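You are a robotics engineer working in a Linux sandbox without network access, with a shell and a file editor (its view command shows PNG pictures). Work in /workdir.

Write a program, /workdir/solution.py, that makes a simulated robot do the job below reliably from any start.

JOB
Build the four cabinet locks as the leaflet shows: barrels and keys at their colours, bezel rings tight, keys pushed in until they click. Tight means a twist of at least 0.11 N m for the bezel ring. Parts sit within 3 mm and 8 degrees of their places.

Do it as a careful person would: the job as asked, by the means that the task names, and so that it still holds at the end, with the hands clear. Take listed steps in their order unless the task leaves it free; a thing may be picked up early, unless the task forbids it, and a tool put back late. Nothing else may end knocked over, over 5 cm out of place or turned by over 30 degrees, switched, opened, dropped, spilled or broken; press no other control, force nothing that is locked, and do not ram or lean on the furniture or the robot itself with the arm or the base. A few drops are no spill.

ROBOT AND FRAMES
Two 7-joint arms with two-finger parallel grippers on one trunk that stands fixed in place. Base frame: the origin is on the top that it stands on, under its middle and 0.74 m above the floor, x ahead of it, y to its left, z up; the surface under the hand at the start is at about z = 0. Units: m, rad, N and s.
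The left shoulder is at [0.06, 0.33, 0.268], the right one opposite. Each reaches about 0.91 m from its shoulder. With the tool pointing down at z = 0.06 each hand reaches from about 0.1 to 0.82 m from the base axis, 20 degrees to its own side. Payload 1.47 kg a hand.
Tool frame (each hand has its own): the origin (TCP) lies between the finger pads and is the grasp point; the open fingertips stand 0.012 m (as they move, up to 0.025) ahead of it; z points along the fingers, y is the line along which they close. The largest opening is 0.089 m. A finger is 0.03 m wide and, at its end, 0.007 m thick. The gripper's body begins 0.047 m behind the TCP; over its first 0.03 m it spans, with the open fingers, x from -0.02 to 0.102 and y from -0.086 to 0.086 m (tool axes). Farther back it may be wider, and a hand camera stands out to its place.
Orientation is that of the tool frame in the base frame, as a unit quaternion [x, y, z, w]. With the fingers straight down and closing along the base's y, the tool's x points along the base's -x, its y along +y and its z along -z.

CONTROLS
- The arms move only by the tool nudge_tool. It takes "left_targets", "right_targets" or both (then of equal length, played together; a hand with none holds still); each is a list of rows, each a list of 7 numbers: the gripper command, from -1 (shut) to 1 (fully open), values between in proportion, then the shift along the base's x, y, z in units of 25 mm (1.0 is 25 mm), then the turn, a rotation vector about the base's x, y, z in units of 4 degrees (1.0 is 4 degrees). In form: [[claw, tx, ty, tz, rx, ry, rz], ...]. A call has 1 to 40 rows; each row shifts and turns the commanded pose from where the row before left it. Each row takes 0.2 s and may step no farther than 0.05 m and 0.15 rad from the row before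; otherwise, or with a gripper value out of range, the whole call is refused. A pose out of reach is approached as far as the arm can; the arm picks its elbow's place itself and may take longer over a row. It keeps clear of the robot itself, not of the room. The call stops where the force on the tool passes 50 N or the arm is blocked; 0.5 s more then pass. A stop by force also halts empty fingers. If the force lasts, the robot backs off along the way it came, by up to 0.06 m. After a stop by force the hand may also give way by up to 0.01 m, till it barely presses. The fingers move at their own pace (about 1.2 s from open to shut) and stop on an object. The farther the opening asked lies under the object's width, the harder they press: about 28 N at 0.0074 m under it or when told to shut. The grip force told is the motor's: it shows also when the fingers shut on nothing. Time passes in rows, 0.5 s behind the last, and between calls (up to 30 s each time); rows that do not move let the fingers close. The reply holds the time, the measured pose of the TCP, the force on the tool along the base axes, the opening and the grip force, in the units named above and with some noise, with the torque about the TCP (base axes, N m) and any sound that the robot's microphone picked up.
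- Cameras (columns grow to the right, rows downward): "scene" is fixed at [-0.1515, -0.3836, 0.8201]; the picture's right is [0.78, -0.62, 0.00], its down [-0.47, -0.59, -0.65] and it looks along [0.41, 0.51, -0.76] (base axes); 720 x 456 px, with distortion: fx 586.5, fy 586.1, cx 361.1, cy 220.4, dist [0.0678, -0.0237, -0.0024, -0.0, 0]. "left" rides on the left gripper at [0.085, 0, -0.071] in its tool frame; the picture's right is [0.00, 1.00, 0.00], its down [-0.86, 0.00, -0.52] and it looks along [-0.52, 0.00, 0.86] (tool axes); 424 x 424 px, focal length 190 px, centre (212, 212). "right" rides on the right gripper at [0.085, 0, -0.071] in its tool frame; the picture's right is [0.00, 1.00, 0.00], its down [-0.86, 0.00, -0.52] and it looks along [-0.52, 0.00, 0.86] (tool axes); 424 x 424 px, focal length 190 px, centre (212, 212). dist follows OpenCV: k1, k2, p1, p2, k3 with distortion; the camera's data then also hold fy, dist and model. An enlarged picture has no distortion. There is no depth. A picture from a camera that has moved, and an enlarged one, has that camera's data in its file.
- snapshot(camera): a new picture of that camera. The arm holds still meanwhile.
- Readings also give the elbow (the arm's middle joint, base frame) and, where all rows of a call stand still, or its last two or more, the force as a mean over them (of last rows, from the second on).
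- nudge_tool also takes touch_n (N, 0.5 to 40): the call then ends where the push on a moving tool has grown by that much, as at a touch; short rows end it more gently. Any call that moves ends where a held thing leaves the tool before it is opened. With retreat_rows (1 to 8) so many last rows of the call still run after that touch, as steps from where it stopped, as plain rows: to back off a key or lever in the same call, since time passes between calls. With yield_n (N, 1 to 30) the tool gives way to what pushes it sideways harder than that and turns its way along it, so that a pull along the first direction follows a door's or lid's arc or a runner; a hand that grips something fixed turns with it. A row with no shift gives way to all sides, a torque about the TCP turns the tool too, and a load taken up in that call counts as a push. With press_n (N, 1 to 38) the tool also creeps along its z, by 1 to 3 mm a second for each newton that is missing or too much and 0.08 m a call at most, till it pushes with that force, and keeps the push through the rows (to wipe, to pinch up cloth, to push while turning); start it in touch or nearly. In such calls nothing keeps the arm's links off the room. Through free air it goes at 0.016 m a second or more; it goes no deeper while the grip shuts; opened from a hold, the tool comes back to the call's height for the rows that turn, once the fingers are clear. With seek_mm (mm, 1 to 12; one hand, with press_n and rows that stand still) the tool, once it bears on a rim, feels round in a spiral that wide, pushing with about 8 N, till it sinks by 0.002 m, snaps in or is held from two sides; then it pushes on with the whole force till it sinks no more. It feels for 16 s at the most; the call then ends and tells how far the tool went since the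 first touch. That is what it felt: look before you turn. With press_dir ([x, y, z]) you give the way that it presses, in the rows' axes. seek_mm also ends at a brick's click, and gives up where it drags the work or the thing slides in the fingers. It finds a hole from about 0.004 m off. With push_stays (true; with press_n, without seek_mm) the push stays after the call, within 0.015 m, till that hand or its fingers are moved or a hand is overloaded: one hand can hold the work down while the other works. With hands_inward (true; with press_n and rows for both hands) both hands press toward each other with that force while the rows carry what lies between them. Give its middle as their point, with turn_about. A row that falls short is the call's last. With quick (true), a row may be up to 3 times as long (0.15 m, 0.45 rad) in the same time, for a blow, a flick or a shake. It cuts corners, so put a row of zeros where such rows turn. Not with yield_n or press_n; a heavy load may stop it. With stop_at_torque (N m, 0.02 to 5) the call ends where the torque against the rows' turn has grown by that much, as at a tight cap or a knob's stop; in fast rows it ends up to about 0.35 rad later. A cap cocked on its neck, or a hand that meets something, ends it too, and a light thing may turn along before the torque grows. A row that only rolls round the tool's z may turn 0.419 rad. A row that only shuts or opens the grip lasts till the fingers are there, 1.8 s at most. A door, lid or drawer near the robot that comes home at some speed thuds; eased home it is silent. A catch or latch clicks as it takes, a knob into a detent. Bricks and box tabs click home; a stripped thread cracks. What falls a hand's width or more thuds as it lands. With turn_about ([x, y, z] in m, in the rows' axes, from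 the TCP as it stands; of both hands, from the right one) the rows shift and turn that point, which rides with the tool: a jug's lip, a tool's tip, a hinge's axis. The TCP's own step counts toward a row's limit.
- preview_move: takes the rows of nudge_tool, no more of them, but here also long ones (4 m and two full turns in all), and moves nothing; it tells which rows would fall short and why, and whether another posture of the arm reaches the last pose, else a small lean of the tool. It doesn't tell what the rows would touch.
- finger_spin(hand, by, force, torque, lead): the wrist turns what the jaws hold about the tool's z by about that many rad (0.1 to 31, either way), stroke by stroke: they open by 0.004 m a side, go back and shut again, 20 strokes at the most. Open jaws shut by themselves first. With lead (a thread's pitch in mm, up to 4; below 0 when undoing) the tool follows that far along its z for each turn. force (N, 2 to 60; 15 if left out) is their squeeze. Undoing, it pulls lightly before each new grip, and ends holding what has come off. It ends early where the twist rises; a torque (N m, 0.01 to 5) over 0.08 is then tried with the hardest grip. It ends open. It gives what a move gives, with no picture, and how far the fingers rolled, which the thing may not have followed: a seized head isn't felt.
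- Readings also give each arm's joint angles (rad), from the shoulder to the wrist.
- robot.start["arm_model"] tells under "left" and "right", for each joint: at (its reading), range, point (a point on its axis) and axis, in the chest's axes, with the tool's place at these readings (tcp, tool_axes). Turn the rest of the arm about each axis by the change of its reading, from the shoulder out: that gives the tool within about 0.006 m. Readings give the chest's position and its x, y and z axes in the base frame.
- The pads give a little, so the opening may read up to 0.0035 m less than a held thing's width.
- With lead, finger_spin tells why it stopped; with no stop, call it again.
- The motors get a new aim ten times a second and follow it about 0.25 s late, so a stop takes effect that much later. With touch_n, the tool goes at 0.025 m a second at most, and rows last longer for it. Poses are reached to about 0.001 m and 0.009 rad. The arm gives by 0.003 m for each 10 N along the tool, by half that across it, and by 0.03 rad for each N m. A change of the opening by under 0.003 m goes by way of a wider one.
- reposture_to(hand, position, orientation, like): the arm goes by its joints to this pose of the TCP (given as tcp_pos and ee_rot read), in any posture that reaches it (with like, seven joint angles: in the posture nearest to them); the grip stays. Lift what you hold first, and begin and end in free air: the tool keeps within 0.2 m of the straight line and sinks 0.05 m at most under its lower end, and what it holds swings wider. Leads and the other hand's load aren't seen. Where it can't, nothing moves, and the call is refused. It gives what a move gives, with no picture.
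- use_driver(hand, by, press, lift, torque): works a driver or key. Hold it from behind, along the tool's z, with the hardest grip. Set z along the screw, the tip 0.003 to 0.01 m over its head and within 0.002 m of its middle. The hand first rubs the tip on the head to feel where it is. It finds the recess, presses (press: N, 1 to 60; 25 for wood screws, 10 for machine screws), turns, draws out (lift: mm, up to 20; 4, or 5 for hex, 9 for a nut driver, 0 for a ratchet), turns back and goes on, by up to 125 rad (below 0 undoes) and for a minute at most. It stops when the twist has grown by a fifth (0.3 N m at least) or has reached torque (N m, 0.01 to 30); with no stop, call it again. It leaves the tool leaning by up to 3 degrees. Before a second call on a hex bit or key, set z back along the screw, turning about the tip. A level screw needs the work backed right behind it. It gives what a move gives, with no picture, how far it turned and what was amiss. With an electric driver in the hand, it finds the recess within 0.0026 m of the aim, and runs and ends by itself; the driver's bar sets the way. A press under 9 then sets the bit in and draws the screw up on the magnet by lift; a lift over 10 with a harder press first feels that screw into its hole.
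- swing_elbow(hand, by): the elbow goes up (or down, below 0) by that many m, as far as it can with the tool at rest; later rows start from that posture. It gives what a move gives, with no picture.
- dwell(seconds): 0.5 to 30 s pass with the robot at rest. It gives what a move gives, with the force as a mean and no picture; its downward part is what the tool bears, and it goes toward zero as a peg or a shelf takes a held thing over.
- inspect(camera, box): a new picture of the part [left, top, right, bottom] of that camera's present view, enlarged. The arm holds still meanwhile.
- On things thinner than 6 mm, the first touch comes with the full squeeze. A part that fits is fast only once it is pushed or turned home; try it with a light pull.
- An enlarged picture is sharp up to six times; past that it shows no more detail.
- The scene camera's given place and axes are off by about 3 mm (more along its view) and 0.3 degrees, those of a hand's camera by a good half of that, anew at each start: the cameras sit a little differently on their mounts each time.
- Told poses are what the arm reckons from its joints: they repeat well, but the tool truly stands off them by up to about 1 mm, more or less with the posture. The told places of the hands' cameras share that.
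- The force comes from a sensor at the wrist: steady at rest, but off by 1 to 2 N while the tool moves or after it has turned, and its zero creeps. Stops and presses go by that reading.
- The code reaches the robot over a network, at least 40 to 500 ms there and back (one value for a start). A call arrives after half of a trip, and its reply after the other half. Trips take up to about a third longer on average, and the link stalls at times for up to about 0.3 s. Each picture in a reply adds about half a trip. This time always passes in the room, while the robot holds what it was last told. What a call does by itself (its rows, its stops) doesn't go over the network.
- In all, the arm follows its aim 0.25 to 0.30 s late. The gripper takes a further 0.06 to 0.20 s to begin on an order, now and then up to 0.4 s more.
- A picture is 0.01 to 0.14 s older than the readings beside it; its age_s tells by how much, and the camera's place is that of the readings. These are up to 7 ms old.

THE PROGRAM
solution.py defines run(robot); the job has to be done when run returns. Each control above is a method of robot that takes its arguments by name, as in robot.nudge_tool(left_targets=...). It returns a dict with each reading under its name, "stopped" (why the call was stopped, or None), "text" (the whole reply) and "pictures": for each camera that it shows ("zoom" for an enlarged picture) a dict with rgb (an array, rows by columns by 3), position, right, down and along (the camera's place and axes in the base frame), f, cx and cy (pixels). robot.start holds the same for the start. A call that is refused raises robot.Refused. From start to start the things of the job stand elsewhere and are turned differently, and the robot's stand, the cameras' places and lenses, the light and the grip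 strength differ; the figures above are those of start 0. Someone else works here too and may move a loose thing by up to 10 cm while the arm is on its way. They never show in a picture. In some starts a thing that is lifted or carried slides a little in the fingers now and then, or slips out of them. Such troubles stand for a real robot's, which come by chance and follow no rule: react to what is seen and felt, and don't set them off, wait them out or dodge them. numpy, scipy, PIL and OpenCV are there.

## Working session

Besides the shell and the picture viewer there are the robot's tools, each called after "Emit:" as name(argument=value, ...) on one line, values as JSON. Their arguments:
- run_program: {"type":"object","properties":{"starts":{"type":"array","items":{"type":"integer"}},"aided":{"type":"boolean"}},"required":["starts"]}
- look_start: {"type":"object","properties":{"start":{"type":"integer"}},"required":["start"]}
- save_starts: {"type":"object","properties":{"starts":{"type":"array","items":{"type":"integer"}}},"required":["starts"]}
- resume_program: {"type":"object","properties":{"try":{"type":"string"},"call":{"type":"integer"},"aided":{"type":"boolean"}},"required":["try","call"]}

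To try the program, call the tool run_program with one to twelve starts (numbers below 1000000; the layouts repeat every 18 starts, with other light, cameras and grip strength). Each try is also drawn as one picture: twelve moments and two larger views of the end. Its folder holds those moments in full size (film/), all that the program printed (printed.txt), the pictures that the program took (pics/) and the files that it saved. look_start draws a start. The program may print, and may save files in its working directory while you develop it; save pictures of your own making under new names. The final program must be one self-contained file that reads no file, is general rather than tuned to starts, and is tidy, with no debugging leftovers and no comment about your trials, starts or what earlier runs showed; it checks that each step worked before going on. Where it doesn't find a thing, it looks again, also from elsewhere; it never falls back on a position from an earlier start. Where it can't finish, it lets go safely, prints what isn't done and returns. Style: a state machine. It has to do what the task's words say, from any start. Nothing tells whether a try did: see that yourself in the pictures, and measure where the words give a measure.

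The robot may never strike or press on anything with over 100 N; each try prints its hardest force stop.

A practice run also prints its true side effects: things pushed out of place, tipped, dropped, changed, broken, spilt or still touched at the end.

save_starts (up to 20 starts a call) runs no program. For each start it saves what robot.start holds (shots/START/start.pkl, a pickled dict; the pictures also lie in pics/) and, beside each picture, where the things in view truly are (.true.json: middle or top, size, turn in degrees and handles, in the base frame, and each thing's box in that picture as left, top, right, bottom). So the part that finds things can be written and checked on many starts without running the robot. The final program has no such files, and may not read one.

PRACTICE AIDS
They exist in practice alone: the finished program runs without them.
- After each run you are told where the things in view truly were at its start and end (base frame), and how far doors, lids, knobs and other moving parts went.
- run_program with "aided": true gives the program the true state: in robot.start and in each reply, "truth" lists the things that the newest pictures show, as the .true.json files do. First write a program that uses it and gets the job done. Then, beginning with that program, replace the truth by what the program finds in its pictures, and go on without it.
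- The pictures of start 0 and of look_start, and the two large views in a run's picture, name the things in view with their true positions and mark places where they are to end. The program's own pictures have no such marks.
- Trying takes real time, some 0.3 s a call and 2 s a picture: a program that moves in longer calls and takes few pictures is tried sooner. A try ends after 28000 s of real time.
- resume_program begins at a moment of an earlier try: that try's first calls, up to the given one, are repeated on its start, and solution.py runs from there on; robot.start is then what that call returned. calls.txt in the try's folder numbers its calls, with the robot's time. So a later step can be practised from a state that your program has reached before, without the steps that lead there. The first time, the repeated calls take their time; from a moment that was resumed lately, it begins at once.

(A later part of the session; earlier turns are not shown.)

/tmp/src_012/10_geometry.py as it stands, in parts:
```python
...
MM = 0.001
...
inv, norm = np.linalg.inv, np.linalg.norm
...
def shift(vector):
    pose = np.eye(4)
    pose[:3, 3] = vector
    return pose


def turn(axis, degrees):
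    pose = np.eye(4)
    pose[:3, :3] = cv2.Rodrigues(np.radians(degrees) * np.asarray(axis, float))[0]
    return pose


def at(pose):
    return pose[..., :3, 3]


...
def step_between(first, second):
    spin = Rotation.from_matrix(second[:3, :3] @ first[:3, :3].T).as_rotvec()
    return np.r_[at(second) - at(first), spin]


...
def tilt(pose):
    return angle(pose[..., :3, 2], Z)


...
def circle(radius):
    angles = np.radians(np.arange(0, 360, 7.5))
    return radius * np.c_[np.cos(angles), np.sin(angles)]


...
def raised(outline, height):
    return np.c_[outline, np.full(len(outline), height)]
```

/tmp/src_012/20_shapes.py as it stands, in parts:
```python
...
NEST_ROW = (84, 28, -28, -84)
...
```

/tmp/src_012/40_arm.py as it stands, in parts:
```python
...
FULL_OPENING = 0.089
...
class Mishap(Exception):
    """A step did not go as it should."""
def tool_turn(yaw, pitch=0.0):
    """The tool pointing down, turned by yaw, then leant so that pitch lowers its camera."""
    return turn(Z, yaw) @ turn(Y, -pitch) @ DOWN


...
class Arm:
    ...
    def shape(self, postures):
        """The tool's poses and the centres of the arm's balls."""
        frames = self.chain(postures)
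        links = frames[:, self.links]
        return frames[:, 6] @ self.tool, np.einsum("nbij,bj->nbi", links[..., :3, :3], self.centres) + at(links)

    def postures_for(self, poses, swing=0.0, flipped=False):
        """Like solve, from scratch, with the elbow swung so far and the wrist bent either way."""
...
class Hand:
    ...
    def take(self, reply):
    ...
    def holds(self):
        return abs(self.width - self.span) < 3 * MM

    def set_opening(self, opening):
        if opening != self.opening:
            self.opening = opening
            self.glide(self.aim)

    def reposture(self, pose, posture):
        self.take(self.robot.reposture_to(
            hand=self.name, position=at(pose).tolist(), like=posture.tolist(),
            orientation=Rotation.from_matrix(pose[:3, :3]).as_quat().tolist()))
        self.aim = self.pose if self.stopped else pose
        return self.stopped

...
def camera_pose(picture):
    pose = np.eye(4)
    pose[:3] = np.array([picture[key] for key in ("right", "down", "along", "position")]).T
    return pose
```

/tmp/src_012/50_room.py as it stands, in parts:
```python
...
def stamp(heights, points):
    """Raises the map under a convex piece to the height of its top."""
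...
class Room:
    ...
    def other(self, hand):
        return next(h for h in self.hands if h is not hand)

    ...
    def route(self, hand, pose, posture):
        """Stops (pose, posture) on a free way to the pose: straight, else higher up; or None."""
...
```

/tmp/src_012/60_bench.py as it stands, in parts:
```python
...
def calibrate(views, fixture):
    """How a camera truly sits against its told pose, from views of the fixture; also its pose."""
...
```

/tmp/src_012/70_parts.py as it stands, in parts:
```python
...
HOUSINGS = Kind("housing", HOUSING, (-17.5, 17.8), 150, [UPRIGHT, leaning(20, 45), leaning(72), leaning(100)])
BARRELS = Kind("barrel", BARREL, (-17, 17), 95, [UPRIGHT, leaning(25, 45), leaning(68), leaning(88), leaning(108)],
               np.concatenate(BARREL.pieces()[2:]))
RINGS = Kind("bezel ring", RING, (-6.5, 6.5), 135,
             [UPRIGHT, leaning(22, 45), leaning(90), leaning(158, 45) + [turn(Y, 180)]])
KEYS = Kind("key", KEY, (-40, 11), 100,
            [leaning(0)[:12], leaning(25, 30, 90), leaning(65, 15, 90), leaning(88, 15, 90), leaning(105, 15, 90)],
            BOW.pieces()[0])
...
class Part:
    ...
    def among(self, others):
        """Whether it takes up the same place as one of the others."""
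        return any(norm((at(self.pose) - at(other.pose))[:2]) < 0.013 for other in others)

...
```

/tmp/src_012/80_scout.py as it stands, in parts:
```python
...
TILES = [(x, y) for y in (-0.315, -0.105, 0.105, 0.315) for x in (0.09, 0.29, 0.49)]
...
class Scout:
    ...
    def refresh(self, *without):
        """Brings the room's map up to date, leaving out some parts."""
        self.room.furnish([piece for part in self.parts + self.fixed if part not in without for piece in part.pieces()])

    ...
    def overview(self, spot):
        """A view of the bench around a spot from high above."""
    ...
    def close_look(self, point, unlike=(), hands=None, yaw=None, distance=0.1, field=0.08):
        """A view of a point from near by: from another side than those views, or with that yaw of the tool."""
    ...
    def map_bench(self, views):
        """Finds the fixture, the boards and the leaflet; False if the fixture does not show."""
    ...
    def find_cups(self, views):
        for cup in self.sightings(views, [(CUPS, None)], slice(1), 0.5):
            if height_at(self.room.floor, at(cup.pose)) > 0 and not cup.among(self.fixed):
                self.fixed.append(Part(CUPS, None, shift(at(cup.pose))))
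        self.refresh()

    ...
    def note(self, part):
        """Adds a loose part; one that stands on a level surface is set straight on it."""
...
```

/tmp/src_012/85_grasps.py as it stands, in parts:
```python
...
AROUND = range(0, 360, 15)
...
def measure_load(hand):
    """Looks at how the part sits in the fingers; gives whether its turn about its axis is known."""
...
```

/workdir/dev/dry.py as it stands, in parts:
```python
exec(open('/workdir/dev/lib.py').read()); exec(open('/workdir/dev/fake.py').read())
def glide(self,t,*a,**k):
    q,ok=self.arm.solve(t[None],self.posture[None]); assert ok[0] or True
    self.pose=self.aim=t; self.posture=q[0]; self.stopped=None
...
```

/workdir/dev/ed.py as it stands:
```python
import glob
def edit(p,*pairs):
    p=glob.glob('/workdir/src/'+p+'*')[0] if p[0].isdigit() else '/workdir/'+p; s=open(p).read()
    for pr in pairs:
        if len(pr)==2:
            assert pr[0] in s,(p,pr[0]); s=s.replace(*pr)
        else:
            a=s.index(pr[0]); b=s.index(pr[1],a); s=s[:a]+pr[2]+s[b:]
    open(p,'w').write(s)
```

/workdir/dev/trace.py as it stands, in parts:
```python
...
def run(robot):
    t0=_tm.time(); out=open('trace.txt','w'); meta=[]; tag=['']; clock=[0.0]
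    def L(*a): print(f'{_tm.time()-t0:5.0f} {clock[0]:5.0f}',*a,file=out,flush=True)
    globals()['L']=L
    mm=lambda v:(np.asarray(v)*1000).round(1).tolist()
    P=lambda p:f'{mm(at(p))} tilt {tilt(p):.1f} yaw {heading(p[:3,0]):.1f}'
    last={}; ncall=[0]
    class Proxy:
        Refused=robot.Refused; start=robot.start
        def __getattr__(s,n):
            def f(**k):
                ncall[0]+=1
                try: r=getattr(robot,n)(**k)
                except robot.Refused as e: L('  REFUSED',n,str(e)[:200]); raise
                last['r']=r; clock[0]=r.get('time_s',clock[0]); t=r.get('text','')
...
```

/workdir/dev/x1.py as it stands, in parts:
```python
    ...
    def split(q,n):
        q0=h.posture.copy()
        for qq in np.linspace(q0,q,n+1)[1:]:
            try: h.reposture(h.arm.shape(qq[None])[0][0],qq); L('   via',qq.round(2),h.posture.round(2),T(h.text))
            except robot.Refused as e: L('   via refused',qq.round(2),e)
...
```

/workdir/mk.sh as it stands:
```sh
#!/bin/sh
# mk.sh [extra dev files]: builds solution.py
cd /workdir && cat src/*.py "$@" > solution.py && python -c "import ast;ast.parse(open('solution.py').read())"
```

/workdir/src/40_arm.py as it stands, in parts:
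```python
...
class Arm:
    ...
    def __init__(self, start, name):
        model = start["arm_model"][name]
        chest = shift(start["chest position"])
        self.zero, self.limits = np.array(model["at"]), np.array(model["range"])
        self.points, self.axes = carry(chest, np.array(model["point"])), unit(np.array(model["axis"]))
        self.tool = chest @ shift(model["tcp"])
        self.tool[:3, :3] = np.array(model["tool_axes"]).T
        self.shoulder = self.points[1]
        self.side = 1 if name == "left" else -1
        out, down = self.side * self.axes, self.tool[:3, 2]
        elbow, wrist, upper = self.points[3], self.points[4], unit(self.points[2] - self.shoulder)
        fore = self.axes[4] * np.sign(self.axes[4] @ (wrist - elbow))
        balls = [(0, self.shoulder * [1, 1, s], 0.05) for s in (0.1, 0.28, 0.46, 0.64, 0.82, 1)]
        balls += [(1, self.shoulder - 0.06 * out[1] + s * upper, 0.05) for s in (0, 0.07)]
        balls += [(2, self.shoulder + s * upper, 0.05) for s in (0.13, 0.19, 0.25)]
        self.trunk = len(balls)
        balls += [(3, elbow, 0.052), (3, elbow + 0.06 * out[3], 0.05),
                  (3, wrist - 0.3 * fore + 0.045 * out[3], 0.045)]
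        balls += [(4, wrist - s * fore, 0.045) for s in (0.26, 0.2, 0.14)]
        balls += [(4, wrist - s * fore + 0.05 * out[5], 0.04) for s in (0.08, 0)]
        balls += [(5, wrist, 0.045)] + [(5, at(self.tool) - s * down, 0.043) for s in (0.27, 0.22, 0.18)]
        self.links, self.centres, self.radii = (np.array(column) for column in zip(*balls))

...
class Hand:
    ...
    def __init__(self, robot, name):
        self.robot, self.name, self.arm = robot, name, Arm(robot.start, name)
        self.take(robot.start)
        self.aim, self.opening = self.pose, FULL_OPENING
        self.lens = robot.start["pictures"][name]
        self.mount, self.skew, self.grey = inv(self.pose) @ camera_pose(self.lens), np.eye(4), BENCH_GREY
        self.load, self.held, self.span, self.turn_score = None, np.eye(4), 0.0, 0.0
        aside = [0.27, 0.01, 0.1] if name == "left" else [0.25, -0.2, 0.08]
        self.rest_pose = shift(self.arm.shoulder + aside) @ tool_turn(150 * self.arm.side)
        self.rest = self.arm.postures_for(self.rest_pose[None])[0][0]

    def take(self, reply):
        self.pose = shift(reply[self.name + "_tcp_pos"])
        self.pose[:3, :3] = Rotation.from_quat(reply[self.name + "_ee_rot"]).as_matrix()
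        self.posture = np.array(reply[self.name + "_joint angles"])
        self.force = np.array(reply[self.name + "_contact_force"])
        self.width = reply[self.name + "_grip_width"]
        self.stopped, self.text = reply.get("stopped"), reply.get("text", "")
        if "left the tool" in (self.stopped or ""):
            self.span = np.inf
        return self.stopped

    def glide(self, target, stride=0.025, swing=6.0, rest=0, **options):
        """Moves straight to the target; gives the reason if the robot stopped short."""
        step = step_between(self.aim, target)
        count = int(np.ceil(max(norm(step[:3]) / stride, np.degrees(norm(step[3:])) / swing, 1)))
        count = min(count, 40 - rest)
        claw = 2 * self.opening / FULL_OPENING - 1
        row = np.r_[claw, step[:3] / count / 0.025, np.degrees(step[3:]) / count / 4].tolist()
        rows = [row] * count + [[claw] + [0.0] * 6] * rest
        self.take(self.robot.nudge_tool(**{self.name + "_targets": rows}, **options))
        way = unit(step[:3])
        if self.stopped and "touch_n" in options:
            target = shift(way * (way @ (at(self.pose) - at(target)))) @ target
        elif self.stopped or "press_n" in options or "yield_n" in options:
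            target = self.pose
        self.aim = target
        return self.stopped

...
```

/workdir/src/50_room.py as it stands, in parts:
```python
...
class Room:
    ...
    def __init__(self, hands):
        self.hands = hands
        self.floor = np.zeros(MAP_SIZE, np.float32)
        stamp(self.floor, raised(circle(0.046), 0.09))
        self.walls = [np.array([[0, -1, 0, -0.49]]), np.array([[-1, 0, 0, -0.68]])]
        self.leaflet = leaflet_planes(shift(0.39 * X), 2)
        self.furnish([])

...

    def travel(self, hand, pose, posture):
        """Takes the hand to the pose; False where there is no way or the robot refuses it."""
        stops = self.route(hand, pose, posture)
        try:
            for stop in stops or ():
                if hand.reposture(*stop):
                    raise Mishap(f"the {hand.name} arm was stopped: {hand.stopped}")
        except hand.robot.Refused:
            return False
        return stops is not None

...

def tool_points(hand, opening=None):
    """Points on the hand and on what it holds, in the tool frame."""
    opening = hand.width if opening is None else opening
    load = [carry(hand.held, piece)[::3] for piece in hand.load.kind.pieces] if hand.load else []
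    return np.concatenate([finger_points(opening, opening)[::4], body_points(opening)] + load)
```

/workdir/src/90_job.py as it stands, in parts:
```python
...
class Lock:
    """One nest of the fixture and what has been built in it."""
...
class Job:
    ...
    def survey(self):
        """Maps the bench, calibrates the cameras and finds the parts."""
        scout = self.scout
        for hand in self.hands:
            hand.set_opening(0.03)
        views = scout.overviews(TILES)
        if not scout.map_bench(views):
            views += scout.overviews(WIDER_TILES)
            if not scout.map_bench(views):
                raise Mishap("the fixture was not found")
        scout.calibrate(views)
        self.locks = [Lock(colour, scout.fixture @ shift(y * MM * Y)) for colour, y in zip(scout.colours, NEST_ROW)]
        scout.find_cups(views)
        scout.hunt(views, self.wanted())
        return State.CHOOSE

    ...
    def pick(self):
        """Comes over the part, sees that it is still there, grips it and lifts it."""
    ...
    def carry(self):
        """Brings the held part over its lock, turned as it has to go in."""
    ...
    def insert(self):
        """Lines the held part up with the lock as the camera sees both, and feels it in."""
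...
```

View /tmp/a.png

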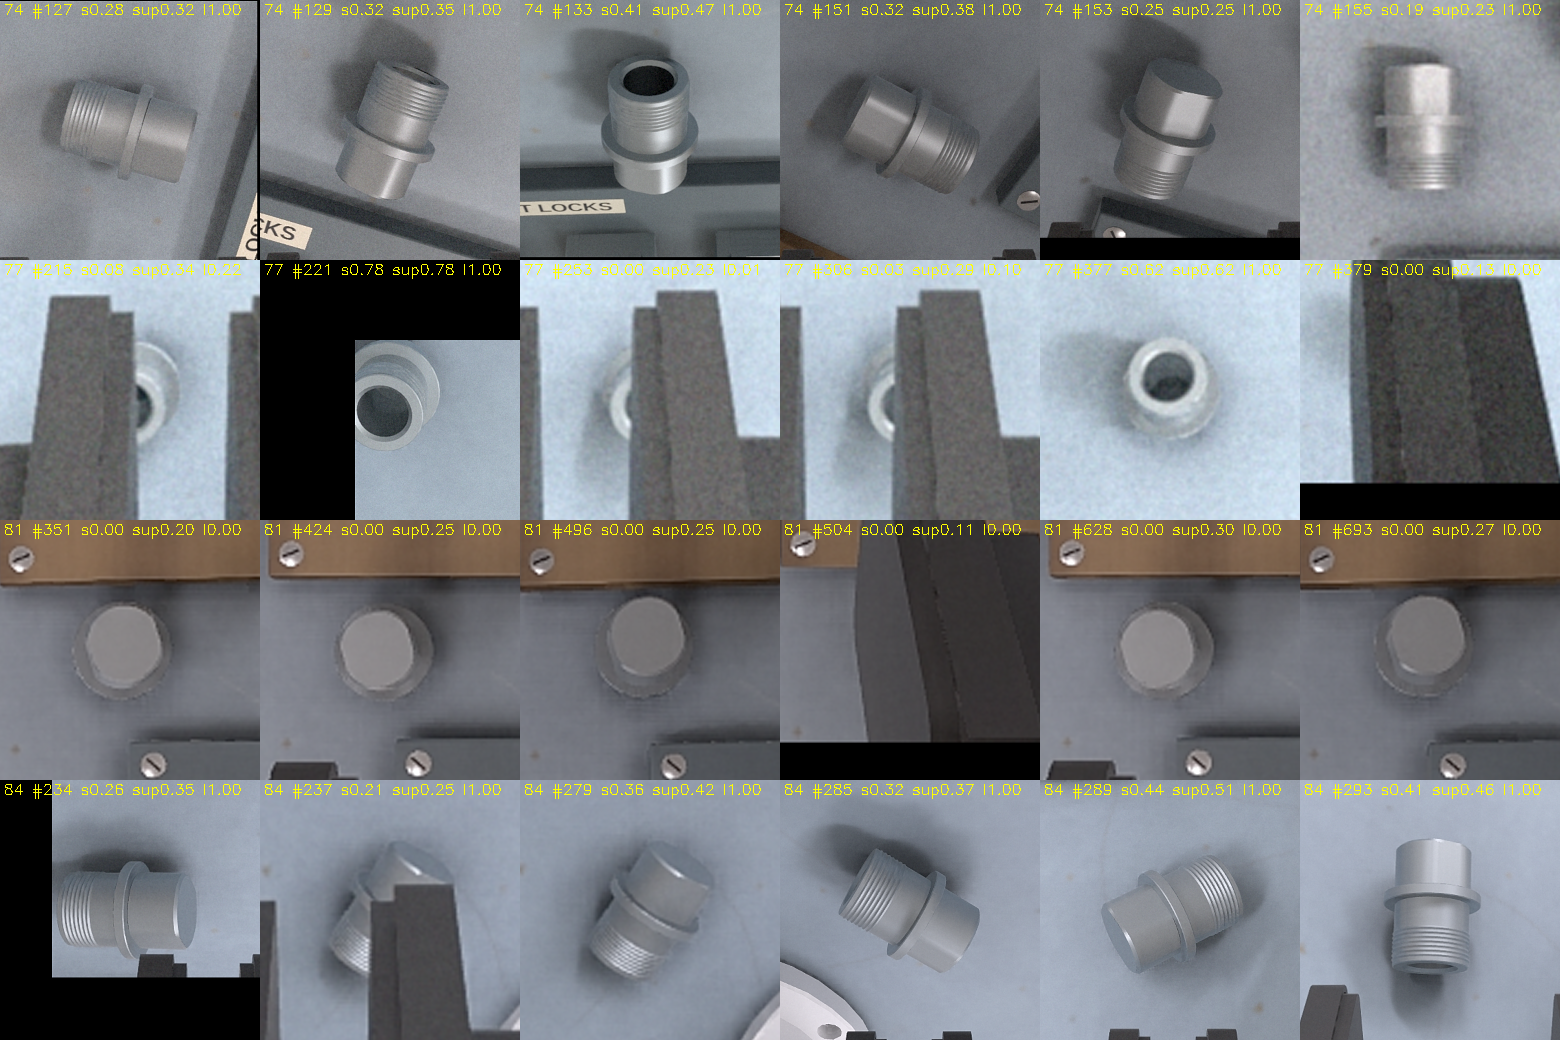

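```bash
cd /workdir && cat > /tmp/e.py <<'EOF'
import sys; sys.path.insert(0,'/workdir/dev')
from ed import edit
edit('40',
 ("        balls = [(0, self.shoulder * [1, 1, s], 0.05) for s in (0.1, 0.28, 0.46, 0.64, 0.82, 1)]\n",
  "        balls = [(0, self.shoulder * [1, 1, s], radius)\n                 for s, radius in ((0.1, 0.065), (0.28, 0.065), (0.46, 0.058), (0.64, 0.055), (0.82, 0.05), (1, 0.055))]\n"),
 ("""        if "left the tool" in (self.stopped or ""):
""","""        if "out of reach" in self.text and not self.stopped:
            self.stopped = "the pose is out of its reach"
        if "left the tool" in (self.stopped or ""):
"""),
 ("    def glide(self","        self.take(self.robot.nudge_tool",'''    def row(self, step):
        return np.r_[2 * self.opening / FULL_OPENING - 1, step[:3] / 0.025, np.degrees(step[3:]) / 4].tolist()

    def can_follow(self, poses):
        """Asks the robot whether it can go on from the first of these poses, where it stands, through the others."""
        rows = [self.row(step_between(*pair)) for pair in zip(poses, poses[1:])]
        return not rows or "fall short" not in self.robot.preview_move(**{self.name + "_targets": rows})["text"]

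    def glide(self, target, stride=0.025, **options):
        """Moves straight to the target; gives the reason if the robot stopped short."""
        step = step_between(self.aim, target)
        count = min(int(np.ceil(max(norm(step[:3]) / stride, np.degrees(norm(step[3:])) / 6, 1))), 40)
        rows = [self.row(step / count)] * count
'''),
 ("""        elif self.stopped or "press_n" in options or "yield_n" in options:""","        elif self.stopped:"),
 ("        self.rest = self.arm.postures_for(self.rest_pose[None])[0][0]\n","        self.rest, self.trail = self.arm.postures_for(self.rest_pose[None])[0][0], []\n"))
edit('50',
 ("    def travel(self","def tool_points",'''    def hop(self, hand, pose, posture, splits=2):
        """One leg of a route, done in thirds if the robot refuses it whole; gives whether it got there."""
        start = (hand.aim, hand.posture)
        try:
            if hand.reposture(pose, posture):
                raise Mishap(f"the {hand.name} arm was stopped: {hand.stopped}")
        except hand.robot.Refused:
            thirds = np.linspace(hand.posture, posture, 4)[1:3]
            stops = [*zip(hand.arm.shape(thirds)[0], thirds), (pose, posture)]
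            return splits > 0 and all(self.hop(hand, *stop, splits - 1) for stop in stops)
        hand.trail.append(start)
        return True

    def travel(self, hand, pose, posture):
        """Takes the hand to the pose; False where there is no way or the robot refuses it."""
        stops = self.route(hand, pose, posture)
        return stops is not None and all(self.hop(hand, *stop) for stop in stops)

    def park(self, hand):
        """Takes the arm to its rest, if need be back along the way it came."""
        for stop in hand.trail[:-12:-1] + [(hand.rest_pose, hand.rest)]:
            if abs(hand.posture - hand.rest).max() < 0.15 or self.travel(hand, hand.rest_pose, hand.rest):
                return
            self.travel(hand, *stop)

    def reach(self, options, chains, tries=25):
        """Goes to the start of the first option that works; gives (hand, index) or None."""
        in_vain = []
        fresh = ((hand, index, posture) for hand, index, posture in options
                 if not any(hand is other and abs(posture - failed).max() < 0.2 for other, failed in in_vain))
        for hand, index, posture in itertools.islice(fresh, tries):
            self.park(self.other(hand))
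            if self.travel(hand, chains[index, 0], posture) and hand.can_follow(chains[index]):
                return hand, index
            in_vain.append((hand, posture))
        return None


'''),
 ("        stamp(self.floor, raised(circle(0.046), 0.09))\n","        stamp(self.floor, raised(circle(0.046), 0.09))\n        for hand in hands:\n            stamp(self.floor, raised(circle(0.084) + hand.arm.shoulder[:2], 0.045))\n"))
edit('80',("        for hand in self.hands:\n            stamp(self.room.floor, raised(circle(0.065) + hand.arm.shoulder[:2], 0.015))\n",""))
EOF
python3 /tmp/e.py; grep -n "preview\|def " dev/fake.py; cat dev/dry.py
```

```text
2:def fake(i,verbose=False):
4:    def rp(self,pose,posture):
9:def fake_bench(i,S,ly=0):
exec(open('/workdir/dev/lib.py').read()); exec(open('/workdir/dev/fake.py').read())
def glide(self,t,*a,**k):
    q,ok=self.arm.solve(t[None],self.posture[None]); assert ok[0] or True
    self.pose=self.aim=t; self.posture=q[0]; self.stopped=None
Hand.glide=glide
def so(self,o): self.opening=o; self.width=o or self.width-PLAY
Hand.set_opening=so; Hand.screw=lambda *a,**k:True
def feel(self,t,*a): glide(self,t); return 0
Hand.feel=feel
sight=lambda h,p,r:(Part(*p.sort,p.pose,1),None)
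def measure_load(h):
    s=angle(h.held[:3,2],at(h.mount)-at(h.held)); k=h.load.kind
    return k is KEYS or (k is HOUSINGS and 25<s<70) or (k is BARRELS and s<70)
fit_spin=lambda v,s,p,pl:(1,p)
def check(self):
    l=self.lock; l.stack.append(Part(l.step.built,l.needs()[0][1],l.place(l.step.end))); self.scout.fixed.append(l.stack[-1]); self.scout.refresh(); return State.CHOOSE
Job.check=check
rel=Job.release
def release(self,h):
    self.dropped=self.hand.load and Part(*self.hand.load.sort,shift(.003*Z)@self.hand.pose@self.hand.held,1); rel(self,h)
Job.release=release
rg=Job.reach_grasp
def reach_grasp(self,p):
    t0=time.time(); g,w=rg(self,p); h=inv(g)@p.pose
    if tilt(h)<179 or abs(h[0,3])>.001 or time.time()-t0>2: print('   ',p,(at(p.pose)*1000).round(),f'tilt {tilt(p.pose):.0f}',self.hand.name,f'tooltilt {180-tilt(g):.0f} pitch {np.degrees(np.arctan2(-h[0,2],-h[2,2])):.0f}',(at(h)*1000).round(1),w,f'{time.time()-t0:.1f}s')
    return g,w
Job.reach_grasp=reach_grasp
af=Job.after
def after(self,t): print('    MISHAP',t); return af(self,t)
Job.after=after
WAY={}
for i in [int(a) for a in sys.argv[1:]]:
    H,S=fake(i); J=Job(H[0].robot); J.hands,J.scout,J.room,J.hand=H,S,S.room,H[0]
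    for h in H: h.set_opening(.03)
    T=fake_bench(i,S); print(i); t0=time.time()
    n=[r for r in RUNS if r%18==i]; log=load10(n[0])[1] if n else []
    for t in T:
        k,c=kind_of(t['name'])
        if not k: continue
        po=shift(np.array(t['centre'])+[0,0,.015*(k is KEYS)])@turn(Z,t['yaw']+90*(k is KEYS))
        if t['tilt']>5:
            V=[e['v'] for e in log if e['tag']==t['name'] and norm(e['point']-t['centre'])<.01]
            if V: po=Finder(V,S.room.floor).candidates([(k,c)],at(po),.02)[0].pose
            else:
                a=raised(circle(.014),0); d=-(a*height_at(S.room.floor,at(po)+a)[:,None]).sum(0); po=shift(at(po))@turn(Z,heading(d))@turn(Y,t['tilt'])
        S.note(Part(k,c,po,1))
    S.fixed+=[Part(CUPS,None,S.fixture@shift([x,-.205,.015])) for x in(-.051,.003,.057,.111)]; S.refresh()
    def survey():
        J.locks=[Lock(c,S.fixture@shift(y*MM*Y)) for c,y in zip(S.colours,NEST_ROW)]; return State.CHOOSE
    J.survey=survey
    def ex(p):
        if getattr(J,'dropped',None): print('    aside',J.dropped,(at(J.dropped.pose)*1000).round()); S.note(J.dropped); J.dropped=None
    S.examine=ex; S.hunt=lambda *a:False; S.overviews=lambda s:[]
    J.run(); print('  ',[l.done for l in J.locks],len(S.moves),'moves',f'{time.time()-t0:.0f}s')
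```

```bash
cd /workdir && sed -i "s/    last={}; ncall=\[0\]/    last=globals()['LAST']={}; ncall=[0]; globals()['TAG']=tag/" dev/trace.py && cat > dev/scramble.py <<'EOF'
def true_sort(name):
    k=[k for k in (HOUSINGS,BARRELS,RINGS,KEYS) if k.name in name]
    return (k[0],name.split()[0] if k[0].paint is not None else None) if k else (None,None)
def scramble(job,L,counts,marginal=False,zones=(.55,.25,.2)):
    """practice only: lets parts fall from carrying height; needs an aided run"""
    scout,room=job.scout,job.room; G=globals(); TAG[0]='survey'
    rng=np.random.default_rng(int(abs(job.robot.start['pictures']['scene']['position'][1])*1e6)); T=[]
    for h in job.hands: h.set_opening(.03)
    views=[]
    for t in TILES:
        v=scout.overview(t)
        if v: views.append(v); T+=[t for t in LAST['r']['truth'] if t not in T]
    scout.map_bench(views); scout.calibrate(views); scout.find_cups(views)
    job.locks=[Lock(c,scout.fixture@shift(y*MM*Y)) for c,y in zip(scout.colours,NEST_ROW)]; job.lock=job.locks[0]
    def part_of(t):
        k,c=true_sort(t['name']); up=k is KEYS and t['tilt']<20
        return Part(k,c,shift(np.array(t['centre'])+[0,0,.015*up])@turn(Z,t['yaw']+90*up)@turn(Y,t['tilt']),.7)
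    for t in T:
        if true_sort(t['name'])[0]: scout.note(part_of(t))
    todo=[]
    for k,n in zip((HOUSINGS,BARRELS,RINGS,KEYS),counts):
        c=[p for p in scout.parts if p.kind is k and tilt(p.pose)<3]; rng.shuffle(c); todo+=c[:n]
    ps=G['pad_spots']; fallen=[]
    for p in todo:
        try:
            if marginal and p.kind is not KEYS:
                side=rng.choice([.010,.013]); G['pad_spots']=lambda g:[s for s in ps(g) if abs(abs(s[1][0])-side)<1e-4]
            job.part=p; job.pick(); h=job.hand; L('holds',h.holds(),h.width)
            TAG[0]='held'; measure_load(h)
            f=at(scout.fixture); z=rng.choice(3,p=zones)
            spot=[np.r_[rng.uniform(.15,.45),rng.uniform(-.2,.25)+f[1],0],f+[rng.uniform(-.04,.04),rng.uniform(-.11,.11),.03],f+[rng.uniform(-.06,.12),rng.choice([-.19,.2]),.02]][z]
            pitch=rng.choice([0,-20,-45,-70]); ch=np.array([[shift(spot+.1*Z)@tool_turn(y,pitch)] for y in AROUND])
            job.reach([h],ch,rng.uniform(0,3,len(ch)),h.width,'spot'); measure_load(h)
        except Mishap as e: L('scramble:',e); h=job.hand
        G['pad_spots']=ps
        h.load=None; h.set_opening(.05); h.glide(shift(.04*Z)@h.aim); h.set_opening(.03); TAG[0]='after'
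        if p in scout.parts: continue
        if scout.overview(at(h.pose)):
            for t in LAST['r']['truth']:
                if true_sort(t['name'])==p.sort and not part_of(t).among([q for q in scout.parts if q.sort==p.sort]):
                    q=part_of(t); scout.parts.append(q); scout.refresh(); fallen.append(q); L('fell',t,'from',(at(h.pose)*1000).round())
    return fallen,rng
EOF
cat > dev/x3.py <<'EOF'
def EXPERIMENT(job,L):
    def go():
        p=job.robot.start['pictures']['scene']; loc=carry(inv(camera_pose(p)),at(job.hands[0].pose)); u,v=(np.array([p['cx'],p['cy']])+p['f']*loc[:2]/loc[2]).astype(int).tolist()
        try: cv2.imwrite('finger.png',job.robot.inspect(camera='scene',box=[u-50,max(0,v-50),u+50,max(0,v-50)+100])['pictures']['zoom']['rgb'][:,:,::-1])
        except Exception as e: L(e)
        fallen,rng=scramble(job,L,(4,3,2,4),True); scout=job.scout; T=[]; TAG[0]='over'
        for t in TILES:
            if scout.overview(t): T+=[t for t in LAST['r']['truth'] if t not in T]
        for t in T:
            if true_sort(t['name'])[0] and t['tilt']>4:
                V=[]; TAG[0]='close '+t['name']
                for k in range(4):
                    v=scout.close_look(np.array(t['centre'])+rng.uniform(-.005,.005,3),V)
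                    if v: V.append(v)
    job.run=go
EOF
./mk.sh dev/trace.py dev/scramble.py dev/x3.py
```

```text
(no output)
```

Emit:
run_program(starts=[73,74,75,81,82,83,86,88], aided=true)

```text
start 73: the program ran to its end; ended at 620 s after 429 calls; force stops 0; side effects: none; picture: runs/016_start73/film.png
truly, at the start (base frame, m): lock housing middle [0.417, 0.068, 0.018], turned 27.0 degrees; red barrel middle [0.338, -0.1, 0.027], turned 165.0 degrees; lock housing middle [0.464, 0.129, 0.018], turned 78.0 degrees; yellow barrel middle [0.185, -0.163, 0.017], turned 45.0 degrees; lock housing middle [0.236, 0.061, 0.018], turned 27.0 degrees; green barrel middle [0.468, -0.075, 0.017], turned -114.0 degrees; lock housing middle [0.396, 0.001, 0.018], turned 43.0 degrees; blue barrel middle [0.299, -0.207, 0.025], turned -90.0 degrees; bezel ring middle [0.233, 0.332, 0.007], turned -6.0 degrees; red key middle [0.299, -0.266, 0.033], turned -90.0 degrees; bezel ring middle [0.364, 0.262, 0.015], turned -87.0 degrees; yellow key middle [0.407, -0.266, 0.033], turned -90.0 degrees; bezel ring middle [0.314, 0.386, 0.007], turned -15.0 degrees; green key middle [0.245, -0.266, 0.033], turned -90.0 degrees; bezel ring middle [0.5, 0.278, 0.007], turned -167.0 degrees; blue key middle [0.353, -0.266, 0.033], turned -90.0 degrees
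truly, at the end (base frame, m): lock housing middle [0.366, -0.153, 0.018], turned -41.0 degrees; red barrel middle [0.501, -0.15, 0.007], turned -15.0 degrees; lock housing middle [0.332, -0.154, 0.014], turned -136.0 degrees; yellow barrel middle [0.185, -0.163, 0.017], turned 45.0 degrees; lock housing middle [0.18, 0.104, 0.018], turned 27.0 degrees; green barrel middle [0.378, -0.112, 0.017], turned 84.0 degrees; lock housing middle [0.335, 0.162, 0.019], turned -34.0 degrees; blue barrel middle [0.39, 0.233, 0.015], turned -161.0 degrees; red key middle [0.34, -0.191, 0.011], turned 33.0 degrees; bezel ring middle [0.379, 0.066, 0.007], turned -126.0 degrees; yellow key middle [0.339, -0.185, 0.016], turned -106.0 degrees; bezel ring middle [0.314, 0.386, 0.007], turned -15.0 degrees; green key middle [0.349, 0.226, 0.011], turned 111.0 degrees; bezel ring middle [0.5, 0.278, 0.007], turned -167.0 degrees; blue key middle [0.159, -0.031, 0.003], turned 170.0 degrees; cabinet lock leaflet middle [0.624, -0.026, 0.133], turned -94.0 degrees

start 74: the program ran to its end; ended at 658 s after 429 calls; force stops 0; side effects: cl bezel on the floor; picture: runs/016_start74/film.png
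truly, at the start (base frame, m): lock housing middle [0.357, 0.109, 0.018], turned -5.0 degrees; red barrel middle [0.336, -0.085, 0.017], turned 74.0 degrees; lock housing middle [0.153, 0.163, 0.018], turned 21.0 degrees; yellow barrel middle [0.21, -0.124, 0.025], turned 106.0 degrees; lock housing middle [0.328, 0.002, 0.013], turned 90.0 degrees; green barrel middle [0.384, -0.078, 0.017], turned -57.0 degrees; lock housing middle [0.127, -0.01, 0.018], turned 48.0 degrees; blue barrel middle [0.249, -0.157, 0.025], turned -90.0 degrees; bezel ring middle [0.065, 0.134, 0.007], turned 144.0 degrees; red key middle [0.249, -0.216, 0.033], turned -90.0 degrees; bezel ring middle [0.329, 0.248, 0.015], turned -40.0 degrees; yellow key middle [0.357, -0.216, 0.033], turned -90.0 degrees; bezel ring middle [0.272, 0.384, 0.007], turned 122.0 degrees; green key middle [0.195, -0.216, 0.033], turned -90.0 degrees; bezel ring middle [0.388, 0.306, 0.015], turned 160.0 degrees; blue key middle [0.303, -0.216, 0.033], turned -90.0 degrees
truly, at the end (base frame, m): lock housing middle [0.415, 0.137, 0.018], turned -69.0 degrees; red barrel middle [0.336, -0.085, 0.017], turned 74.0 degrees; lock housing middle [0.157, 0.135, 0.014], turned 55.0 degrees; yellow barrel middle [0.43, -0.022, 0.017], turned 1.0 degrees; lock housing middle [0.328, 0.002, 0.013], turned 90.0 degrees; green barrel middle [0.278, -0.097, 0.007], turned 103.0 degrees; lock housing middle [0.336, 0.117, 0.014], turned 103.0 degrees; blue barrel middle [0.244, -0.03, 0.024], turned 151.0 degrees; bezel ring middle [0.065, 0.134, 0.007], turned 144.0 degrees; red key middle [0.237, 0.31, 0.02], turned 1.0 degrees; bezel ring middle [0.329, 0.248, 0.015], turned -40.0 degrees; yellow key middle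 [0.212, 0.219, 0.009], turned 104.0 degrees; bezel ring middle [0.632, -0.165, 0.015], turned -2.0 degrees; green key middle [0.372, 0.383, 0.012], turned -11.0 degrees; bezel ring middle [-0.324, -2.218, -0.726], turned 85.0 degrees; blue key middle [0.173, -0.041, 0.003], turned -120.0 degrees

start 75: the program ran to its end; ended at 642 s after 433 calls; force stops 0; side effects: cl bezel on the floor; picture: runs/016_start75/film.png
truly, at the start (base frame, m): lock housing middle [0.396, 0.059, 0.018], turned 114.0 degrees; red barrel middle [0.388, -0.101, 0.017], turned 170.0 degrees; lock housing middle [0.151, 0.093, 0.018], turned 139.0 degrees; yellow barrel middle [0.18, -0.001, 0.017], turned 39.0 degrees; lock housing middle [0.276, 0.34, 0.026], turned 61.0 degrees; green barrel middle [0.382, -0.032, 0.017], turned -77.0 degrees; lock housing middle [0.232, 0.005, 0.018], turned -139.0 degrees; blue barrel middle [0.423, -0.009, 0.017], turned 60.0 degrees; bezel ring middle [0.072, 0.098, 0.007], turned 18.0 degrees; red key middle [0.299, -0.216, 0.033], turned -90.0 degrees; bezel ring middle [0.429, 0.145, 0.007], turned -172.0 degrees; yellow key middle [0.407, -0.216, 0.033], turned -90.0 degrees; bezel ring middle [0.295, 0.26, 0.015], turned -95.0 degrees; green key middle [0.245, -0.216, 0.033], turned -90.0 degrees; bezel ring middle [0.438, 0.211, 0.011], turned -64.0 degrees; blue key middle [0.353, -0.216, 0.033], turned -90.0 degrees
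truly, at the end (base frame, m): lock housing middle [0.376, 0.312, 0.022], turned 16.0 degrees; red barrel middle [0.388, -0.101, 0.017], turned 170.0 degrees; lock housing middle [0.397, 0.123, 0.014], turned 30.0 degrees; yellow barrel middle [0.206, -0.07, 0.007], turned -104.0 degrees; lock housing middle [0.193, 0.159, 0.014], turned 82.0 degrees; green barrel middle [0.227, -0.057, 0.017], turned 19.0 degrees; lock housing middle [0.074, 0.251, 0.014], turned 135.0 degrees; blue barrel middle [0.307, -0.132, 0.015], turned -138.0 degrees; bezel ring middle [0.072, 0.098, 0.007], turned 18.0 degrees; bezel ring middle [-1.499, 0.636, -0.725], turned -34.0 degrees; yellow key middle [0.221, 0.013, 0.003], turned 132.0 degrees; bezel ring middle [0.404, -0.087, 0.014], turned 32.0 degrees; green key middle [0.423, 0.037, 0.003], turned -87.0 degrees; bezel ring middle [0.438, 0.211, 0.011], turned -64.0 degrees; blue key middle [0.254, 0.228, 0.011], turned 114.0 degrees; cabinet lock leaflet middle [0.606, 0.049, 0.133], turned -94.0 degrees

start 81: the program ran to its end; ended at 560 s after 410 calls; force stops 0; side effects: none; picture: runs/016_start81/film.png
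truly, at the start (base frame, m): lock housing middle [0.538, 0.143, 0.018], turned 154.0 degrees; red barrel middle [0.353, -0.257, 0.025], turned -90.0 degrees; lock housing middle [0.263, 0.09, 0.015], turned -136.0 degrees; yellow barrel middle [0.19, -0.09, 0.017], turned -21.0 degrees; lock housing middle [0.206, 0.053, 0.018], turned 175.0 degrees; green barrel middle [0.368, -0.202, 0.017], turned -179.0 degrees; lock housing middle [0.148, 0.043, 0.018], turned 150.0 degrees; blue barrel middle [0.196, -0.124, 0.017], turned -102.0 degrees; bezel ring middle [0.157, 0.225, 0.007], turned 50.0 degrees; red key middle [0.299, -0.316, 0.033], turned -90.0 degrees; bezel ring middle [0.264, 0.315, 0.007], turned -24.0 degrees; yellow key middle [0.407, -0.316, 0.033], turned -90.0 degrees; bezel ring middle [0.274, 0.191, 0.015], turned -140.0 degrees; green key middle [0.245, -0.316, 0.033], turned -90.0 degrees; bezel ring middle [0.339, 0.301, 0.007], turned 94.0 degrees; blue key middle [0.353, -0.316, 0.033], turned -90.0 degrees
truly, at the end (base frame, m): lock housing middle [0.199, -0.214, 0.014], turned -87.0 degrees; red barrel middle [0.304, 0.008, 0.023], turned -90.0 degrees; lock housing middle [0.263, 0.09, 0.015], turned -136.0 degrees; yellow barrel middle [0.19, -0.09, 0.017], turned -21.0 degrees; lock housing middle [0.181, 0.006, 0.018], turned 175.0 degrees; green barrel middle [0.368, -0.089, 0.007], turned -163.0 degrees; lock housing middle [0.232, -0.296, 0.022], turned -26.0 degrees; blue barrel middle [0.307, 0.111, 0.007], turned 91.0 degrees; bezel ring middle [0.366, 0.151, 0.015], turned 74.0 degrees; red key middle [0.172, 0.062, 0.003], turned -174.0 degrees; bezel ring middle [0.264, 0.315, 0.007], turned -24.0 degrees; yellow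 key middle [0.202, 0.265, 0.012], turned -12.0 degrees; bezel ring middle [0.349, -0.166, 0.013], turned 158.0 degrees; green key middle [0.324, 0.155, 0.033], turned 170.0 degrees; bezel ring middle [0.339, 0.301, 0.007], turned 94.0 degrees; blue key middle [0.413, 0.028, 0.003], turned -105.0 degrees

start 82: the program ran to its end; ended at 647 s after 416 calls; force stops 0; side effects: none; picture: runs/016_start82/film.png
truly, at the start (base frame, m): lock housing middle [0.254, -0.109, 0.028], turned 104.0 degrees; red barrel middle [0.353, -0.257, 0.025], turned -90.0 degrees; lock housing middle [0.224, 0.082, 0.018], turned 45.0 degrees; yellow barrel middle [0.173, -0.071, 0.017], turned 103.0 degrees; lock housing middle [0.126, 0.244, 0.018], turned -117.0 degrees; green barrel middle [0.558, -0.255, 0.017], turned -155.0 degrees; lock housing middle [0.43, -0.159, 0.018], turned -21.0 degrees; blue barrel middle [0.386, -0.166, 0.017], turned -101.0 degrees; bezel ring middle [0.217, 0.164, 0.015], turned -4.0 degrees; red key middle [0.299, -0.316, 0.033], turned -90.0 degrees; bezel ring middle [0.18, 0.254, 0.007], turned 161.0 degrees; yellow key middle [0.407, -0.316, 0.033], turned -90.0 degrees; bezel ring middle [0.275, 0.2, 0.015], turned -105.0 degrees; green key middle [0.245, -0.316, 0.033], turned -90.0 degrees; bezel ring middle [0.289, 0.303, 0.007], turned 121.0 degrees; blue key middle [0.353, -0.316, 0.033], turned -90.0 degrees
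truly, at the end (base frame, m): lock housing middle [0.391, -0.148, 0.013], turned -116.0 degrees; red barrel middle [0.184, 0.184, 0.007], turned -81.0 degrees; lock housing middle [0.366, -0.035, 0.014], turned 65.0 degrees; yellow barrel middle [0.26, 0.165, 0.015], turned -167.0 degrees; lock housing middle [0.201, -0.196, 0.018], turned -167.0 degrees; green barrel middle [0.303, 0.14, 0.025], turned 62.0 degrees; lock housing middle [0.35, -0.2, 0.014], turned 13.0 degrees; blue barrel middle [0.386, -0.167, 0.017], turned -101.0 degrees; bezel ring middle [0.239, -0.195, 0.015], turned 15.0 degrees; red key middle [0.307, -0.224, 0.011], turned -35.0 degrees; bezel ring middle [0.454, 0.027, 0.007], turned -8.0 degrees; yellow key middle [0.295, -0.155, 0.024], turned 2.0 degrees; bezel ring middle [0.275, 0.2, 0.015], turned -105.0 degrees; green key middle [0.363, 0.191, 0.02], turned 120.0 degrees; bezel ring middle [0.289, 0.303, 0.007], turned 121.0 degrees; blue key middle [0.271, 0.109, 0.012], turned -41.0 degrees

start 83: the program ran to its end; ended at 619 s after 441 calls; force stops 0; side effects: cl bezel on the floor; cl bezel on the floor; picture: runs/016_start83/film.png
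truly, at the start (base frame, m): lock housing middle [0.159, 0.122, 0.018], turned 118.0 degrees; red barrel middle [0.45, -0.117, 0.017], turned 58.0 degrees; lock housing middle [0.164, -0.061, 0.018], turned 134.0 degrees; yellow barrel middle [0.375, -0.204, 0.025], turned -90.0 degrees; lock housing middle [0.411, -0.015, 0.018], turned -143.0 degrees; green barrel middle [0.474, -0.293, 0.017], turned 143.0 degrees; lock housing middle [0.397, -0.081, 0.018], turned -110.0 degrees; blue barrel middle [0.216, -0.153, 0.017], turned 103.0 degrees; bezel ring middle [0.235, 0.295, 0.015], turned -82.0 degrees; red key middle [0.299, -0.266, 0.033], turned -90.0 degrees; bezel ring middle [0.378, 0.246, 0.015], turned -134.0 degrees; yellow key middle [0.407, -0.266, 0.033], turned -90.0 degrees; bezel ring middle [0.402, 0.354, 0.007], turned -179.0 degrees; green key middle [0.245, -0.266, 0.033], turned -90.0 degrees; bezel ring middle [0.423, 0.119, 0.007], turned 90.0 degrees; blue key middle [0.353, -0.266, 0.033], turned -90.0 degrees
truly, at the end (base frame, m): lock housing middle [0.419, 0.162, 0.016], turned 5.0 degrees; red barrel middle [0.205, 0.189, 0.017], turned 96.0 degrees; yellow barrel middle [0.375, -0.204, 0.025], turned -90.0 degrees; lock housing middle [0.253, 0.02, 0.022], turned 144.0 degrees; green barrel middle [0.266, 0.236, 0.015], turned -131.0 degrees; lock housing middle [0.201, 0.123, 0.014], turned -145.0 degrees; blue barrel middle [0.428, 0.054, 0.007], turned -163.0 degrees; bezel ring middle [0.235, 0.295, 0.015], turned -82.0 degrees; red key middle [0.326, 0.059, 0.035], turned -41.0 degrees; bezel ring middle [0.378, 0.246, 0.015], turned -134.0 degrees; yellow key middle [0.188, 0.206, 0.003], turned -102.0 degrees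; bezel ring middle [-0.615, -0.569, -0.725], turned 164.0 degrees; green key middle [0.203, 0.051, 0.003], turned -119.0 degrees; bezel ring middle [-0.178, 0.511, -0.733], turned -103.0 degrees; blue key middle [0.249, -0.092, 0.014], turned 82.0 degrees; cabinet lock leaflet middle [0.598, 0.08, 0.133], turned -88.0 degrees

start 86: the program ran to its end; ended at 627 s after 409 calls; force stops 0; side effects: none; picture: runs/016_start86/film.png
truly, at the start (base frame, m): lock housing middle [0.445, -0.119, 0.018], turned 100.0 degrees; red barrel middle [0.384, -0.176, 0.017], turned -2.0 degrees; lock housing middle [0.254, -0.165, 0.028], turned 113.0 degrees; yellow barrel middle [0.226, -0.232, 0.017], turned 115.0 degrees; lock housing middle [0.308, 0.117, 0.026], turned 58.0 degrees; green barrel middle [0.472, -0.365, 0.017], turned 91.0 degrees; lock housing middle [0.394, 0.157, 0.026], turned 133.0 degrees; blue barrel middle [0.175, -0.239, 0.017], turned -104.0 degrees; bezel ring middle [0.152, 0.064, 0.007], turned 6.0 degrees; red key middle [0.299, -0.366, 0.033], turned -90.0 degrees; bezel ring middle [0.164, 0.231, 0.007], turned 11.0 degrees; yellow key middle [0.407, -0.366, 0.033], turned -90.0 degrees; bezel ring middle [0.267, 0.284, 0.007], turned -130.0 degrees; green key middle [0.245, -0.366, 0.033], turned -90.0 degrees; bezel ring middle [0.45, 0.203, 0.011], turned 95.0 degrees; blue key middle [0.353, -0.366, 0.033], turned -90.0 degrees
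truly, at the end (base frame, m): lock housing middle [0.445, -0.118, 0.018], turned 85.0 degrees; red barrel middle [0.38, 0.129, 0.015], turned -27.0 degrees; lock housing middle [0.388, -0.007, 0.014], turned 13.0 degrees; yellow barrel middle [0.228, -0.252, 0.007], turned -179.0 degrees; lock housing middle [0.261, -0.008, 0.028], turned -36.0 degrees; green barrel middle [0.436, -0.017, 0.007], turned 57.0 degrees; lock housing middle [0.117, -0.185, 0.014], turned -97.0 degrees; blue barrel middle [0.175, -0.239, 0.017], turned -104.0 degrees; bezel ring middle [0.296, -0.133, 0.03], turned 173.0 degrees; red key middle [0.326, -0.327, 0.011], turned -168.0 degrees; bezel ring middle [0.164, 0.231, 0.007], turned 11.0 degrees; yellow key middle [0.403, 0.038, 0.003], turned 105.0 degrees; bezel ring middle [0.187, 0.095, 0.007], turned 151.0 degrees; green key middle [0.242, 0.063, 0.008], turned 75.0 degrees; bezel ring middle [0.45, 0.203, 0.011], turned 95.0 degrees; blue key middle [0.244, -0.035, 0.013], turned -14.0 degrees

start 88: the program ran to its end; ended at 805 s after 454 calls; force stops 0; side effects: none; picture: runs/016_start88/film.png
truly, at the start (base frame, m): lock housing middle [0.222, 0.241, 0.026], turned -24.0 degrees; red barrel middle [0.37, -0.267, 0.025], turned 83.0 degrees; lock housing middle [0.107, 0.087, 0.018], turned -102.0 degrees; yellow barrel middle [0.182, -0.157, 0.017], turned -51.0 degrees; lock housing middle [0.509, 0.203, 0.018], turned -49.0 degrees; green barrel middle [0.449, -0.155, 0.017], turned 96.0 degrees; lock housing middle [0.165, -0.013, 0.018], turned -169.0 degrees; blue barrel middle [0.262, -0.149, 0.027], turned 28.0 degrees; bezel ring middle [0.121, 0.193, 0.007], turned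 -109.0 degrees; red key middle [0.299, -0.316, 0.033], turned -90.0 degrees; bezel ring middle [0.325, 0.175, 0.015], turned -42.0 degrees; yellow key middle [0.407, -0.316, 0.033], turned -90.0 degrees; bezel ring middle [0.382, 0.213, 0.015], turned 177.0 degrees; green key middle [0.245, -0.316, 0.033], turned -90.0 degrees; bezel ring middle [0.451, 0.165, 0.011], turned 149.0 degrees; blue key middle [0.353, -0.316, 0.033], turned -90.0 degrees
truly, at the end (base frame, m): red barrel middle [0.382, -0.252, 0.015], turned -152.0 degrees; lock housing middle [0.407, -0.02, 0.018], turned -57.0 degrees; yellow barrel middle [0.357, 0.068, 0.007], turned -149.0 degrees; lock housing middle [0.608, 0.212, 0.018], turned -47.0 degrees; green barrel middle [0.364, -0.199, 0.007], turned -50.0 degrees; lock housing middle [0.261, 0.162, 0.022], turned -70.0 degrees; blue barrel middle [0.39, -0.003, 0.007], turned -70.0 degrees; bezel ring middle [0.121, 0.193, 0.007], turned -109.0 degrees; red key middle [0.254, -0.17, 0.013], turned 50.0 degrees; bezel ring middle [0.471, -0.209, 0.007], turned -54.0 degrees; yellow key middle [0.351, -0.035, 0.012], turned 2.0 degrees; bezel ring middle [0.253, 0.011, 0.017], turned 168.0 degrees; green key middle [0.089, 0.093, 0.003], turned 28.0 degrees; bezel ring middle [0.451, 0.165, 0.011], turned 149.0 degrees; cabinet lock leaflet middle [0.595, -0.141, 0.133], turned -88.0 degrees; grease tin middle [0.326, -0.795, 0.01], turned -90.0 degrees
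```

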